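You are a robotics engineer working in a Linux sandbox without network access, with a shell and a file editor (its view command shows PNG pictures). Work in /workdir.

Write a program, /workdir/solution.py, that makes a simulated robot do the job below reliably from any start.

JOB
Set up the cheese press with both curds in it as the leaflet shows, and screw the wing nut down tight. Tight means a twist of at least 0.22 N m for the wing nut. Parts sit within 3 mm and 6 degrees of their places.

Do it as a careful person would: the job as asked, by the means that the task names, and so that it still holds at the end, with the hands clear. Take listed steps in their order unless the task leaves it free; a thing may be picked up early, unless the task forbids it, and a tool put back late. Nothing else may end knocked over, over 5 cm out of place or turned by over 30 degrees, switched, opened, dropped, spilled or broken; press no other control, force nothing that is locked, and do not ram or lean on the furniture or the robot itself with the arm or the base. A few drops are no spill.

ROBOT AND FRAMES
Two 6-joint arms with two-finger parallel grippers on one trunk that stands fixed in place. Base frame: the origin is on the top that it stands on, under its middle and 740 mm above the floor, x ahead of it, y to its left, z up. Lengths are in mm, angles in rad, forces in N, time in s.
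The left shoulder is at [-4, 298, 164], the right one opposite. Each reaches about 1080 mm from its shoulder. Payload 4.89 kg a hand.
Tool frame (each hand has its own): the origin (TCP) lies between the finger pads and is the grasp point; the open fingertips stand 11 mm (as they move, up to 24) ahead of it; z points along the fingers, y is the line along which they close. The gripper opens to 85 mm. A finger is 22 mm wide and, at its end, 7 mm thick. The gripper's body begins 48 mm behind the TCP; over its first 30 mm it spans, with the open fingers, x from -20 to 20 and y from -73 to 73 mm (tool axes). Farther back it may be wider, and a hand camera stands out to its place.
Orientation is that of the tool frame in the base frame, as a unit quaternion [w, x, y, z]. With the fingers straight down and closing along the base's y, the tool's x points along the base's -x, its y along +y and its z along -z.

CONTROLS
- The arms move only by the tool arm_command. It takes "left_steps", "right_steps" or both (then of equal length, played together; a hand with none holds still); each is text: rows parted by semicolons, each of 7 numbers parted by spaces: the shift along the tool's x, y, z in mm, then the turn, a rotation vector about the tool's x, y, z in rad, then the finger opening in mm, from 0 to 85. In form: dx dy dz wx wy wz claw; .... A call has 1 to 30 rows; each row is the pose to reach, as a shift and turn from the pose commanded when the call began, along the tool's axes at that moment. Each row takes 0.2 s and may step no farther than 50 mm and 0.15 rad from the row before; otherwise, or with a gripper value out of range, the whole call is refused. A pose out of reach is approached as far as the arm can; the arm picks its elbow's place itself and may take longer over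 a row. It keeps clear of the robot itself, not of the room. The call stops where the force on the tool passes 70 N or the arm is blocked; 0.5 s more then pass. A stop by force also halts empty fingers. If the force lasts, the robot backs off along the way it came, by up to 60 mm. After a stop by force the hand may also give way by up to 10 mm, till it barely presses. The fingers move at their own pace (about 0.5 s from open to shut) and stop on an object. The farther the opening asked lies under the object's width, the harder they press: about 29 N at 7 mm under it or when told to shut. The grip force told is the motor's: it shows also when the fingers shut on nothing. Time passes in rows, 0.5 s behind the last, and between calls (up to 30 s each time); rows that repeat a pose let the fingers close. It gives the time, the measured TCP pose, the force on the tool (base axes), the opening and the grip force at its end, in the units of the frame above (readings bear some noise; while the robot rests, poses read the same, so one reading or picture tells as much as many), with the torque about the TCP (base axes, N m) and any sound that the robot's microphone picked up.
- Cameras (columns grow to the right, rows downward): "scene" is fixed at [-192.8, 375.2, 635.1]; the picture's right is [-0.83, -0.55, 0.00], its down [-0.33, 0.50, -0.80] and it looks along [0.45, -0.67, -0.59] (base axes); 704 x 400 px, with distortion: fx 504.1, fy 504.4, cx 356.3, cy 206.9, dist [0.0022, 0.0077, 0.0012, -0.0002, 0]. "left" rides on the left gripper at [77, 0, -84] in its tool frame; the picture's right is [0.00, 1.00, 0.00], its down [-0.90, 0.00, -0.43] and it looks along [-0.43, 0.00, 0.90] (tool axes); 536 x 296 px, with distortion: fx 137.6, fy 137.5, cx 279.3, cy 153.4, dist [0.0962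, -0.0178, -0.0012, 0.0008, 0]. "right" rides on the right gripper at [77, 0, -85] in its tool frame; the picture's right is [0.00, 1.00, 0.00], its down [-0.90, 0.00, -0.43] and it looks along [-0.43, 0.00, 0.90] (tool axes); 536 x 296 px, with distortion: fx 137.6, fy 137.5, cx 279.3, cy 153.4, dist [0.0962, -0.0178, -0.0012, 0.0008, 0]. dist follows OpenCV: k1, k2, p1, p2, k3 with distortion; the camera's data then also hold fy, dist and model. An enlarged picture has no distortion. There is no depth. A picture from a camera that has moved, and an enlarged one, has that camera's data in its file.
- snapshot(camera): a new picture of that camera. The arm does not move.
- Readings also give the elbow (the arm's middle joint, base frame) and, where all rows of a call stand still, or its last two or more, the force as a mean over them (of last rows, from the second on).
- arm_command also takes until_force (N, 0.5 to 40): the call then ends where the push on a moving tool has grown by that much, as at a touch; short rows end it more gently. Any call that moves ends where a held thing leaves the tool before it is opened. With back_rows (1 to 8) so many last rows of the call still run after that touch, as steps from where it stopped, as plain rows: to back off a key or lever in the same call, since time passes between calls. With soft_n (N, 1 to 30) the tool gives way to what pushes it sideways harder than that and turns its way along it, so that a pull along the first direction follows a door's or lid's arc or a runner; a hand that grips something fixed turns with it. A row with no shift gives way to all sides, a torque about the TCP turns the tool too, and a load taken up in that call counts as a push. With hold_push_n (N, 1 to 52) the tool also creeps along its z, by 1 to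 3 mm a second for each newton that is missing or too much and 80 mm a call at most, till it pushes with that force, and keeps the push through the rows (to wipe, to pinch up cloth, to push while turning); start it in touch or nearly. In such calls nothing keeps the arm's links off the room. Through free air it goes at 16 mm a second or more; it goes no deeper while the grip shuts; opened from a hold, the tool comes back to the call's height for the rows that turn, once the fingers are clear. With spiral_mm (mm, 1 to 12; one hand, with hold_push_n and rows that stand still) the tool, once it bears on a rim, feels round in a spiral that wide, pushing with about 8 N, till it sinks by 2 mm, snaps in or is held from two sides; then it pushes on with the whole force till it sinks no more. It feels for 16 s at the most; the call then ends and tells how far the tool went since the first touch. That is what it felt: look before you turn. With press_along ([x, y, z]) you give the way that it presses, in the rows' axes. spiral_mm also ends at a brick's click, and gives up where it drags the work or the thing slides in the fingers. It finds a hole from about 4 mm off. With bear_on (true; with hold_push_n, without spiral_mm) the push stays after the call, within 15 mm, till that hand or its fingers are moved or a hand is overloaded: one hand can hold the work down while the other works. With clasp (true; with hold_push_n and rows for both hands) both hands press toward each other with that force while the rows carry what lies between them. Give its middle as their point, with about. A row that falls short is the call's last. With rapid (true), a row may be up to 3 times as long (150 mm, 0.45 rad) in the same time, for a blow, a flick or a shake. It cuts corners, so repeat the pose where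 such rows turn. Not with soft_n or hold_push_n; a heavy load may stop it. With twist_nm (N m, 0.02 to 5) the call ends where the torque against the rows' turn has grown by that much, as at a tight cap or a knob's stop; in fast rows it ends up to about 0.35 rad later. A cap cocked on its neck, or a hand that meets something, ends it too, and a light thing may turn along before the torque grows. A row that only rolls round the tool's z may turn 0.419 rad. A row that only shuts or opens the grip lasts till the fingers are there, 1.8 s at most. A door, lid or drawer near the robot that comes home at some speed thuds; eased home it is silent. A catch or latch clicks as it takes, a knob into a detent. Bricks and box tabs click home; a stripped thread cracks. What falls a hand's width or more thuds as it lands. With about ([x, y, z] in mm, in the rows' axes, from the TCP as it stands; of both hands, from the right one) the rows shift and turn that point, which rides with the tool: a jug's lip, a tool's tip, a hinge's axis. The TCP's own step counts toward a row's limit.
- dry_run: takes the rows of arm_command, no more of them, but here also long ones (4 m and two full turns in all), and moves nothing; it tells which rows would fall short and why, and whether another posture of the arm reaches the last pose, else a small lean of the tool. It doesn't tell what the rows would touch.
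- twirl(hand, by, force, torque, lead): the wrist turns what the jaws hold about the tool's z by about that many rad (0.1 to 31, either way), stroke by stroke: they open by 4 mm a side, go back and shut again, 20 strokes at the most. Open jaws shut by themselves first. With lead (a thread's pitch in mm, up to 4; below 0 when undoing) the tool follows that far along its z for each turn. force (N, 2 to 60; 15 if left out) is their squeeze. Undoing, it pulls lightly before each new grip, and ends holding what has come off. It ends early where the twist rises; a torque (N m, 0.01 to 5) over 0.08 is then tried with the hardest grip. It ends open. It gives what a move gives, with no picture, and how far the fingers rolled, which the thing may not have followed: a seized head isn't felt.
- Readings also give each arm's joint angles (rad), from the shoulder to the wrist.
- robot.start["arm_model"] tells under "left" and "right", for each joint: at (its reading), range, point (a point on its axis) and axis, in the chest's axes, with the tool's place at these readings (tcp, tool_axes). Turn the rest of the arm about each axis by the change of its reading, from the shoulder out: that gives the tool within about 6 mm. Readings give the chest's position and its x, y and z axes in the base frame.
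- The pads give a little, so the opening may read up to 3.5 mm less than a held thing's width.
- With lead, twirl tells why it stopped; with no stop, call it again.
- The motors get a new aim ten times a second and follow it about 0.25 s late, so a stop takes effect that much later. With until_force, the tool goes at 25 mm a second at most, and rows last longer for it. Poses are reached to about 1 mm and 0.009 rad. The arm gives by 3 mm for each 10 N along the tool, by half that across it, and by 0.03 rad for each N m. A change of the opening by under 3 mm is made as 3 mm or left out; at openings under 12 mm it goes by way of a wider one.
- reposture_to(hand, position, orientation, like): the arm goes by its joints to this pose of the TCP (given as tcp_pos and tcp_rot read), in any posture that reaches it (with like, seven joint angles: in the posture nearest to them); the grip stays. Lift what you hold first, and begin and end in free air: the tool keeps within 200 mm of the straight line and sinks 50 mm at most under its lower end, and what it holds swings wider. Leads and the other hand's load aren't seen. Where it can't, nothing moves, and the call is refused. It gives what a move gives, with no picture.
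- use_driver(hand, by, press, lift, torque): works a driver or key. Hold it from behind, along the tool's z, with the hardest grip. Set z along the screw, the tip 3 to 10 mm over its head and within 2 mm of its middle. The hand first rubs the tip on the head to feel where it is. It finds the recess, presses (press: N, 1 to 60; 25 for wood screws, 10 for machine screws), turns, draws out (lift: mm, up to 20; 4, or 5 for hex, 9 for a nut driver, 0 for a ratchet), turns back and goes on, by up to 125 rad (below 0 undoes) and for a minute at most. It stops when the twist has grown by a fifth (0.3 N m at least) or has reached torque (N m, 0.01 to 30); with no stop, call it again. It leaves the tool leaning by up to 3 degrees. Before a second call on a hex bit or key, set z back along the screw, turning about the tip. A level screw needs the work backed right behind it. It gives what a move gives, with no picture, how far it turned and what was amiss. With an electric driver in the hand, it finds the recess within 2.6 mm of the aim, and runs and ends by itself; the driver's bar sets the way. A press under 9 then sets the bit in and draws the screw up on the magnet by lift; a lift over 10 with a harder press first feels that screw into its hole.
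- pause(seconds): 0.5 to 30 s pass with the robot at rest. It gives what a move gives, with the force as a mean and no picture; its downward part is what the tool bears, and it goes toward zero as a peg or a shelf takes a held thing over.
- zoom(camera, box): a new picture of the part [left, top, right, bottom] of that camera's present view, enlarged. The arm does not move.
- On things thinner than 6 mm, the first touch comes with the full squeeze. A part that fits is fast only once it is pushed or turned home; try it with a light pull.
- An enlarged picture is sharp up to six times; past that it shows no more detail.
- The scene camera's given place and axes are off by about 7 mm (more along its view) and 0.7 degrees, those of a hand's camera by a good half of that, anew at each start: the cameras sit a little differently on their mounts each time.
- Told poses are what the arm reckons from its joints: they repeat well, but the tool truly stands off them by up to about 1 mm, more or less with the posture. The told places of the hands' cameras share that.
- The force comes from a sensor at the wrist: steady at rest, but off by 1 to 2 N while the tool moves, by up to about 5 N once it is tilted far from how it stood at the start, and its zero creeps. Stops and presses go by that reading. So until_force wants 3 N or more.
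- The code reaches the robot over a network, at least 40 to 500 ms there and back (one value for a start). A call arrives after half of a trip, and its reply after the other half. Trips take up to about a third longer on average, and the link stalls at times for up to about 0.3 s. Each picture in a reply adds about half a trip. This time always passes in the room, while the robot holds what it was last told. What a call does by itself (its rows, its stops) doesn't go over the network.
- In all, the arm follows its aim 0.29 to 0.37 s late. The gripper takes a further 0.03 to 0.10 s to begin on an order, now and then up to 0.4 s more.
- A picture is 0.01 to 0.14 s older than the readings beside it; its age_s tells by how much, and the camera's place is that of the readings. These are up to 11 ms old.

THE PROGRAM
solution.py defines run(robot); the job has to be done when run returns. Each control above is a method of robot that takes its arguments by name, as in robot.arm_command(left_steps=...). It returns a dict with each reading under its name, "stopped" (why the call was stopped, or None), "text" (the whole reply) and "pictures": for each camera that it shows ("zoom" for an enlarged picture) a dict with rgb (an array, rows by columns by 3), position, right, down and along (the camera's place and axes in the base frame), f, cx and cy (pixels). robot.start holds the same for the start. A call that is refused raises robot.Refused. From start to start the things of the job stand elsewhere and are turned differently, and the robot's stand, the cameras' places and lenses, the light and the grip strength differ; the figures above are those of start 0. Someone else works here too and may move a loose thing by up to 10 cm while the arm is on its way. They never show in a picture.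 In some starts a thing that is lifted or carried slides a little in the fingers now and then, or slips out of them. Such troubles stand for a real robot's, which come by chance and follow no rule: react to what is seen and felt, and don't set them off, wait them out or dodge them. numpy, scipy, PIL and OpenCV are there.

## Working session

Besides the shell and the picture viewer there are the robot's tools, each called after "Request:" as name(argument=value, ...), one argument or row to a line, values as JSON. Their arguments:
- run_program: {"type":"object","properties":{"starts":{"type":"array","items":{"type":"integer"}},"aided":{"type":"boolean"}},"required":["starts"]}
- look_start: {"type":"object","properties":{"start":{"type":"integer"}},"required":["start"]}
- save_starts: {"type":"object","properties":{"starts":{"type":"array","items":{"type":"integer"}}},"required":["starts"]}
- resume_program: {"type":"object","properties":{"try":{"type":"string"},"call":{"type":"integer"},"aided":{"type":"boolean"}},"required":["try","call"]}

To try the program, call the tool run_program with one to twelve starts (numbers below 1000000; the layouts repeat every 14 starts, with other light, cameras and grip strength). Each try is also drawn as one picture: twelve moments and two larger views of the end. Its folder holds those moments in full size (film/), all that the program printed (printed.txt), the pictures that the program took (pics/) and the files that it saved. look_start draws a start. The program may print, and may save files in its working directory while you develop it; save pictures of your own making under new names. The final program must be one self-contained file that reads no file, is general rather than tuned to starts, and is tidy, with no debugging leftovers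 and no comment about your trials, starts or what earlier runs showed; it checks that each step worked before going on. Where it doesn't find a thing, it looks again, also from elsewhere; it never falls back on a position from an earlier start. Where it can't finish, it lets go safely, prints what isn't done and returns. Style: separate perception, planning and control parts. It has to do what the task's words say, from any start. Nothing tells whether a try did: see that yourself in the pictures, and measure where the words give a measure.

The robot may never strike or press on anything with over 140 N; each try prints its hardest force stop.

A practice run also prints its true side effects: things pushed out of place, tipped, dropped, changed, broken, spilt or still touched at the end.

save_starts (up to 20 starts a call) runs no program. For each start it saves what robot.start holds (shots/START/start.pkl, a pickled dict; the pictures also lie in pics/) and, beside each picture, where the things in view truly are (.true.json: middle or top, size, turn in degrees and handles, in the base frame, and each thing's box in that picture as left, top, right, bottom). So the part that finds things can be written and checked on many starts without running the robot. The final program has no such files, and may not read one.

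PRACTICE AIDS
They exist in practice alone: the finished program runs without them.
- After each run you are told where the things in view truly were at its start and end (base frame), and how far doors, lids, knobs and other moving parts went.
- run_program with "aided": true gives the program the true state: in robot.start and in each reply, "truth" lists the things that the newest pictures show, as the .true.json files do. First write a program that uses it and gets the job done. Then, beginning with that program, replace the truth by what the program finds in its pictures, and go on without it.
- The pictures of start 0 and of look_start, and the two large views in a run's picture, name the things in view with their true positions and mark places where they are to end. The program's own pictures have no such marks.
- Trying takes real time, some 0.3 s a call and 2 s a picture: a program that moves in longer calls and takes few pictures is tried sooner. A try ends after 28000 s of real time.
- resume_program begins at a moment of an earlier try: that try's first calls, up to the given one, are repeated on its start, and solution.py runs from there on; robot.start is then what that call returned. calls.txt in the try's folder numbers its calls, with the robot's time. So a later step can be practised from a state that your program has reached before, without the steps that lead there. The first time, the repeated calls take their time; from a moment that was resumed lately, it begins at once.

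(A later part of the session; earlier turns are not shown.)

```bash
cd /workdir; cat > dev/tol.py <<'E'
import numpy as np
R={109:((412,-185,-86),94,92,[(411,-184),(411,-185),(412,-185)],[(414,-237),(409,-132),(408,-133),(414,-238),(414,-238)]),
110:((368,-186,-92),-91,88,[(369,-187),(368,-187),(368,-186)],[(370,-135),(371,-134),(370,-136),(366,-239),(366,-239)]),
111:((431,-171,83),-96,82,[(432,-171),(432,-172),(431,-171)],[(425,-223),(439,-120),(438,-120),(425,-225),(425,-223)]),
112:((390,-192,-84),96,97,[(391,-193),(390,-193),(390,-192)],[(385,-142),(384,-142),(396,-245),(396,-244),(397,-245)]),
113:((394,-192,64),-116,-116,[(394,-192),(395,-192),(394,-191)],[(372,-239),(418,-146),(417,-145),(417,-146),(373,-239)]),
114:((386,-188,-107),72,73,[(386,-188),(385,-188),(385,-189)],[(369,-237),(401,-139),(370,-237)]),
115:((341,-196,-97),83,85,[(341,-195),(340,-196),(339,-196)],[(347,-144),(335,-248),(346,-144)]),
117:((396,-180,-104),-104,75,[(396,-179),(395,-180)],[(408,-129),(381,-229),(383,-229),(409,-129),(382,-230)]),
118:((394,-194,-93),87,-96,[(394,-195),(394,-193)],[(398,-142),(397,-142),(390,-246),(391,-246),(398,-141)]),
119:((370,-288,-91),89,-91,[(371,-288),(371,-287),(369,-287)],[(370,-341),(370,-340),(372,-236),(370,-342),(372,-235)]),
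120:((408,-216,-89),92,-91,[(408,-216),(409,-216)],[(410,-268),(406,-162),(409,-268),(407,-164),(407,-163)])}
for s,((x,y,a),p,b,mid,side) in R.items():
    c=np.array([x,y]);u=52*np.array([np.cos(np.radians(a)),np.sin(np.radians(a))])
    print(s,'on rod %.1f'%max(np.linalg.norm(m-c) for m in np.array(mid)),'in seats %.1f'%max(min(np.linalg.norm(m-c-u),np.linalg.norm(m-c+u)) for m in np.array(side)),'deg',max(abs((t-a+90)%180-90) for t in (p,b)))
E
python3 dev/tol.py; cmp solution.py runs/044_start120/solution.py && echo "solution.py is the tested file"; grep -n -i "open(\|pickle\|/workdir\|truth\|debug\|trial\|todo" solution.py; grep -n "print(" solution.py
```

```text
109 on rod 1.4 in seats 2.0 deg 2
110 on rod 1.4 in seats 2.0 deg 1
111 on rod 1.4 in seats 2.4 deg 1
112 on rod 1.4 in seats 2.0 deg 1
113 on rod 1.0 in seats 1.8 deg 0
114 on rod 1.4 in seats 1.9 deg 1
115 on rod 2.0 in seats 1.4 deg 2
117 on rod 1.0 in seats 2.8 deg 1
118 on rod 1.0 in seats 1.7 deg 3
119 on rod 1.4 in seats 2.2 deg 0
120 on rod 1.0 in seats 2.3 deg 2
solution.py is the tested file
2245:                print(f"Trouble: {trouble}.")
2267:        print("The press is set up and the wing nut is tight.")
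2270:        print(f"Stopped: {trouble}. Not done: {', '.join([*left, 'tightening the wing nut'])}.")
```

View /workdir/runs/044_start116/film.png

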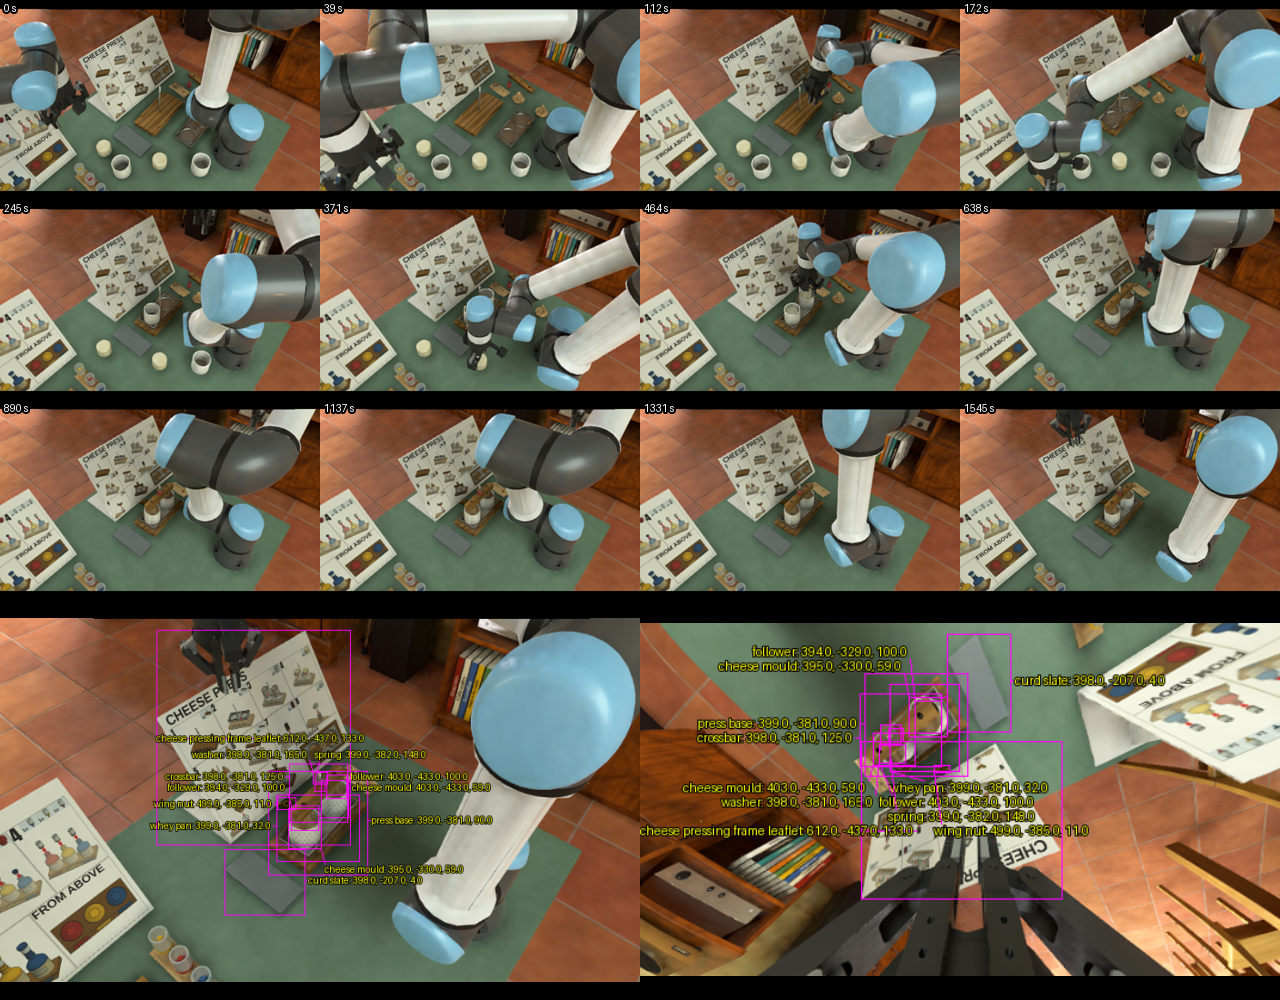

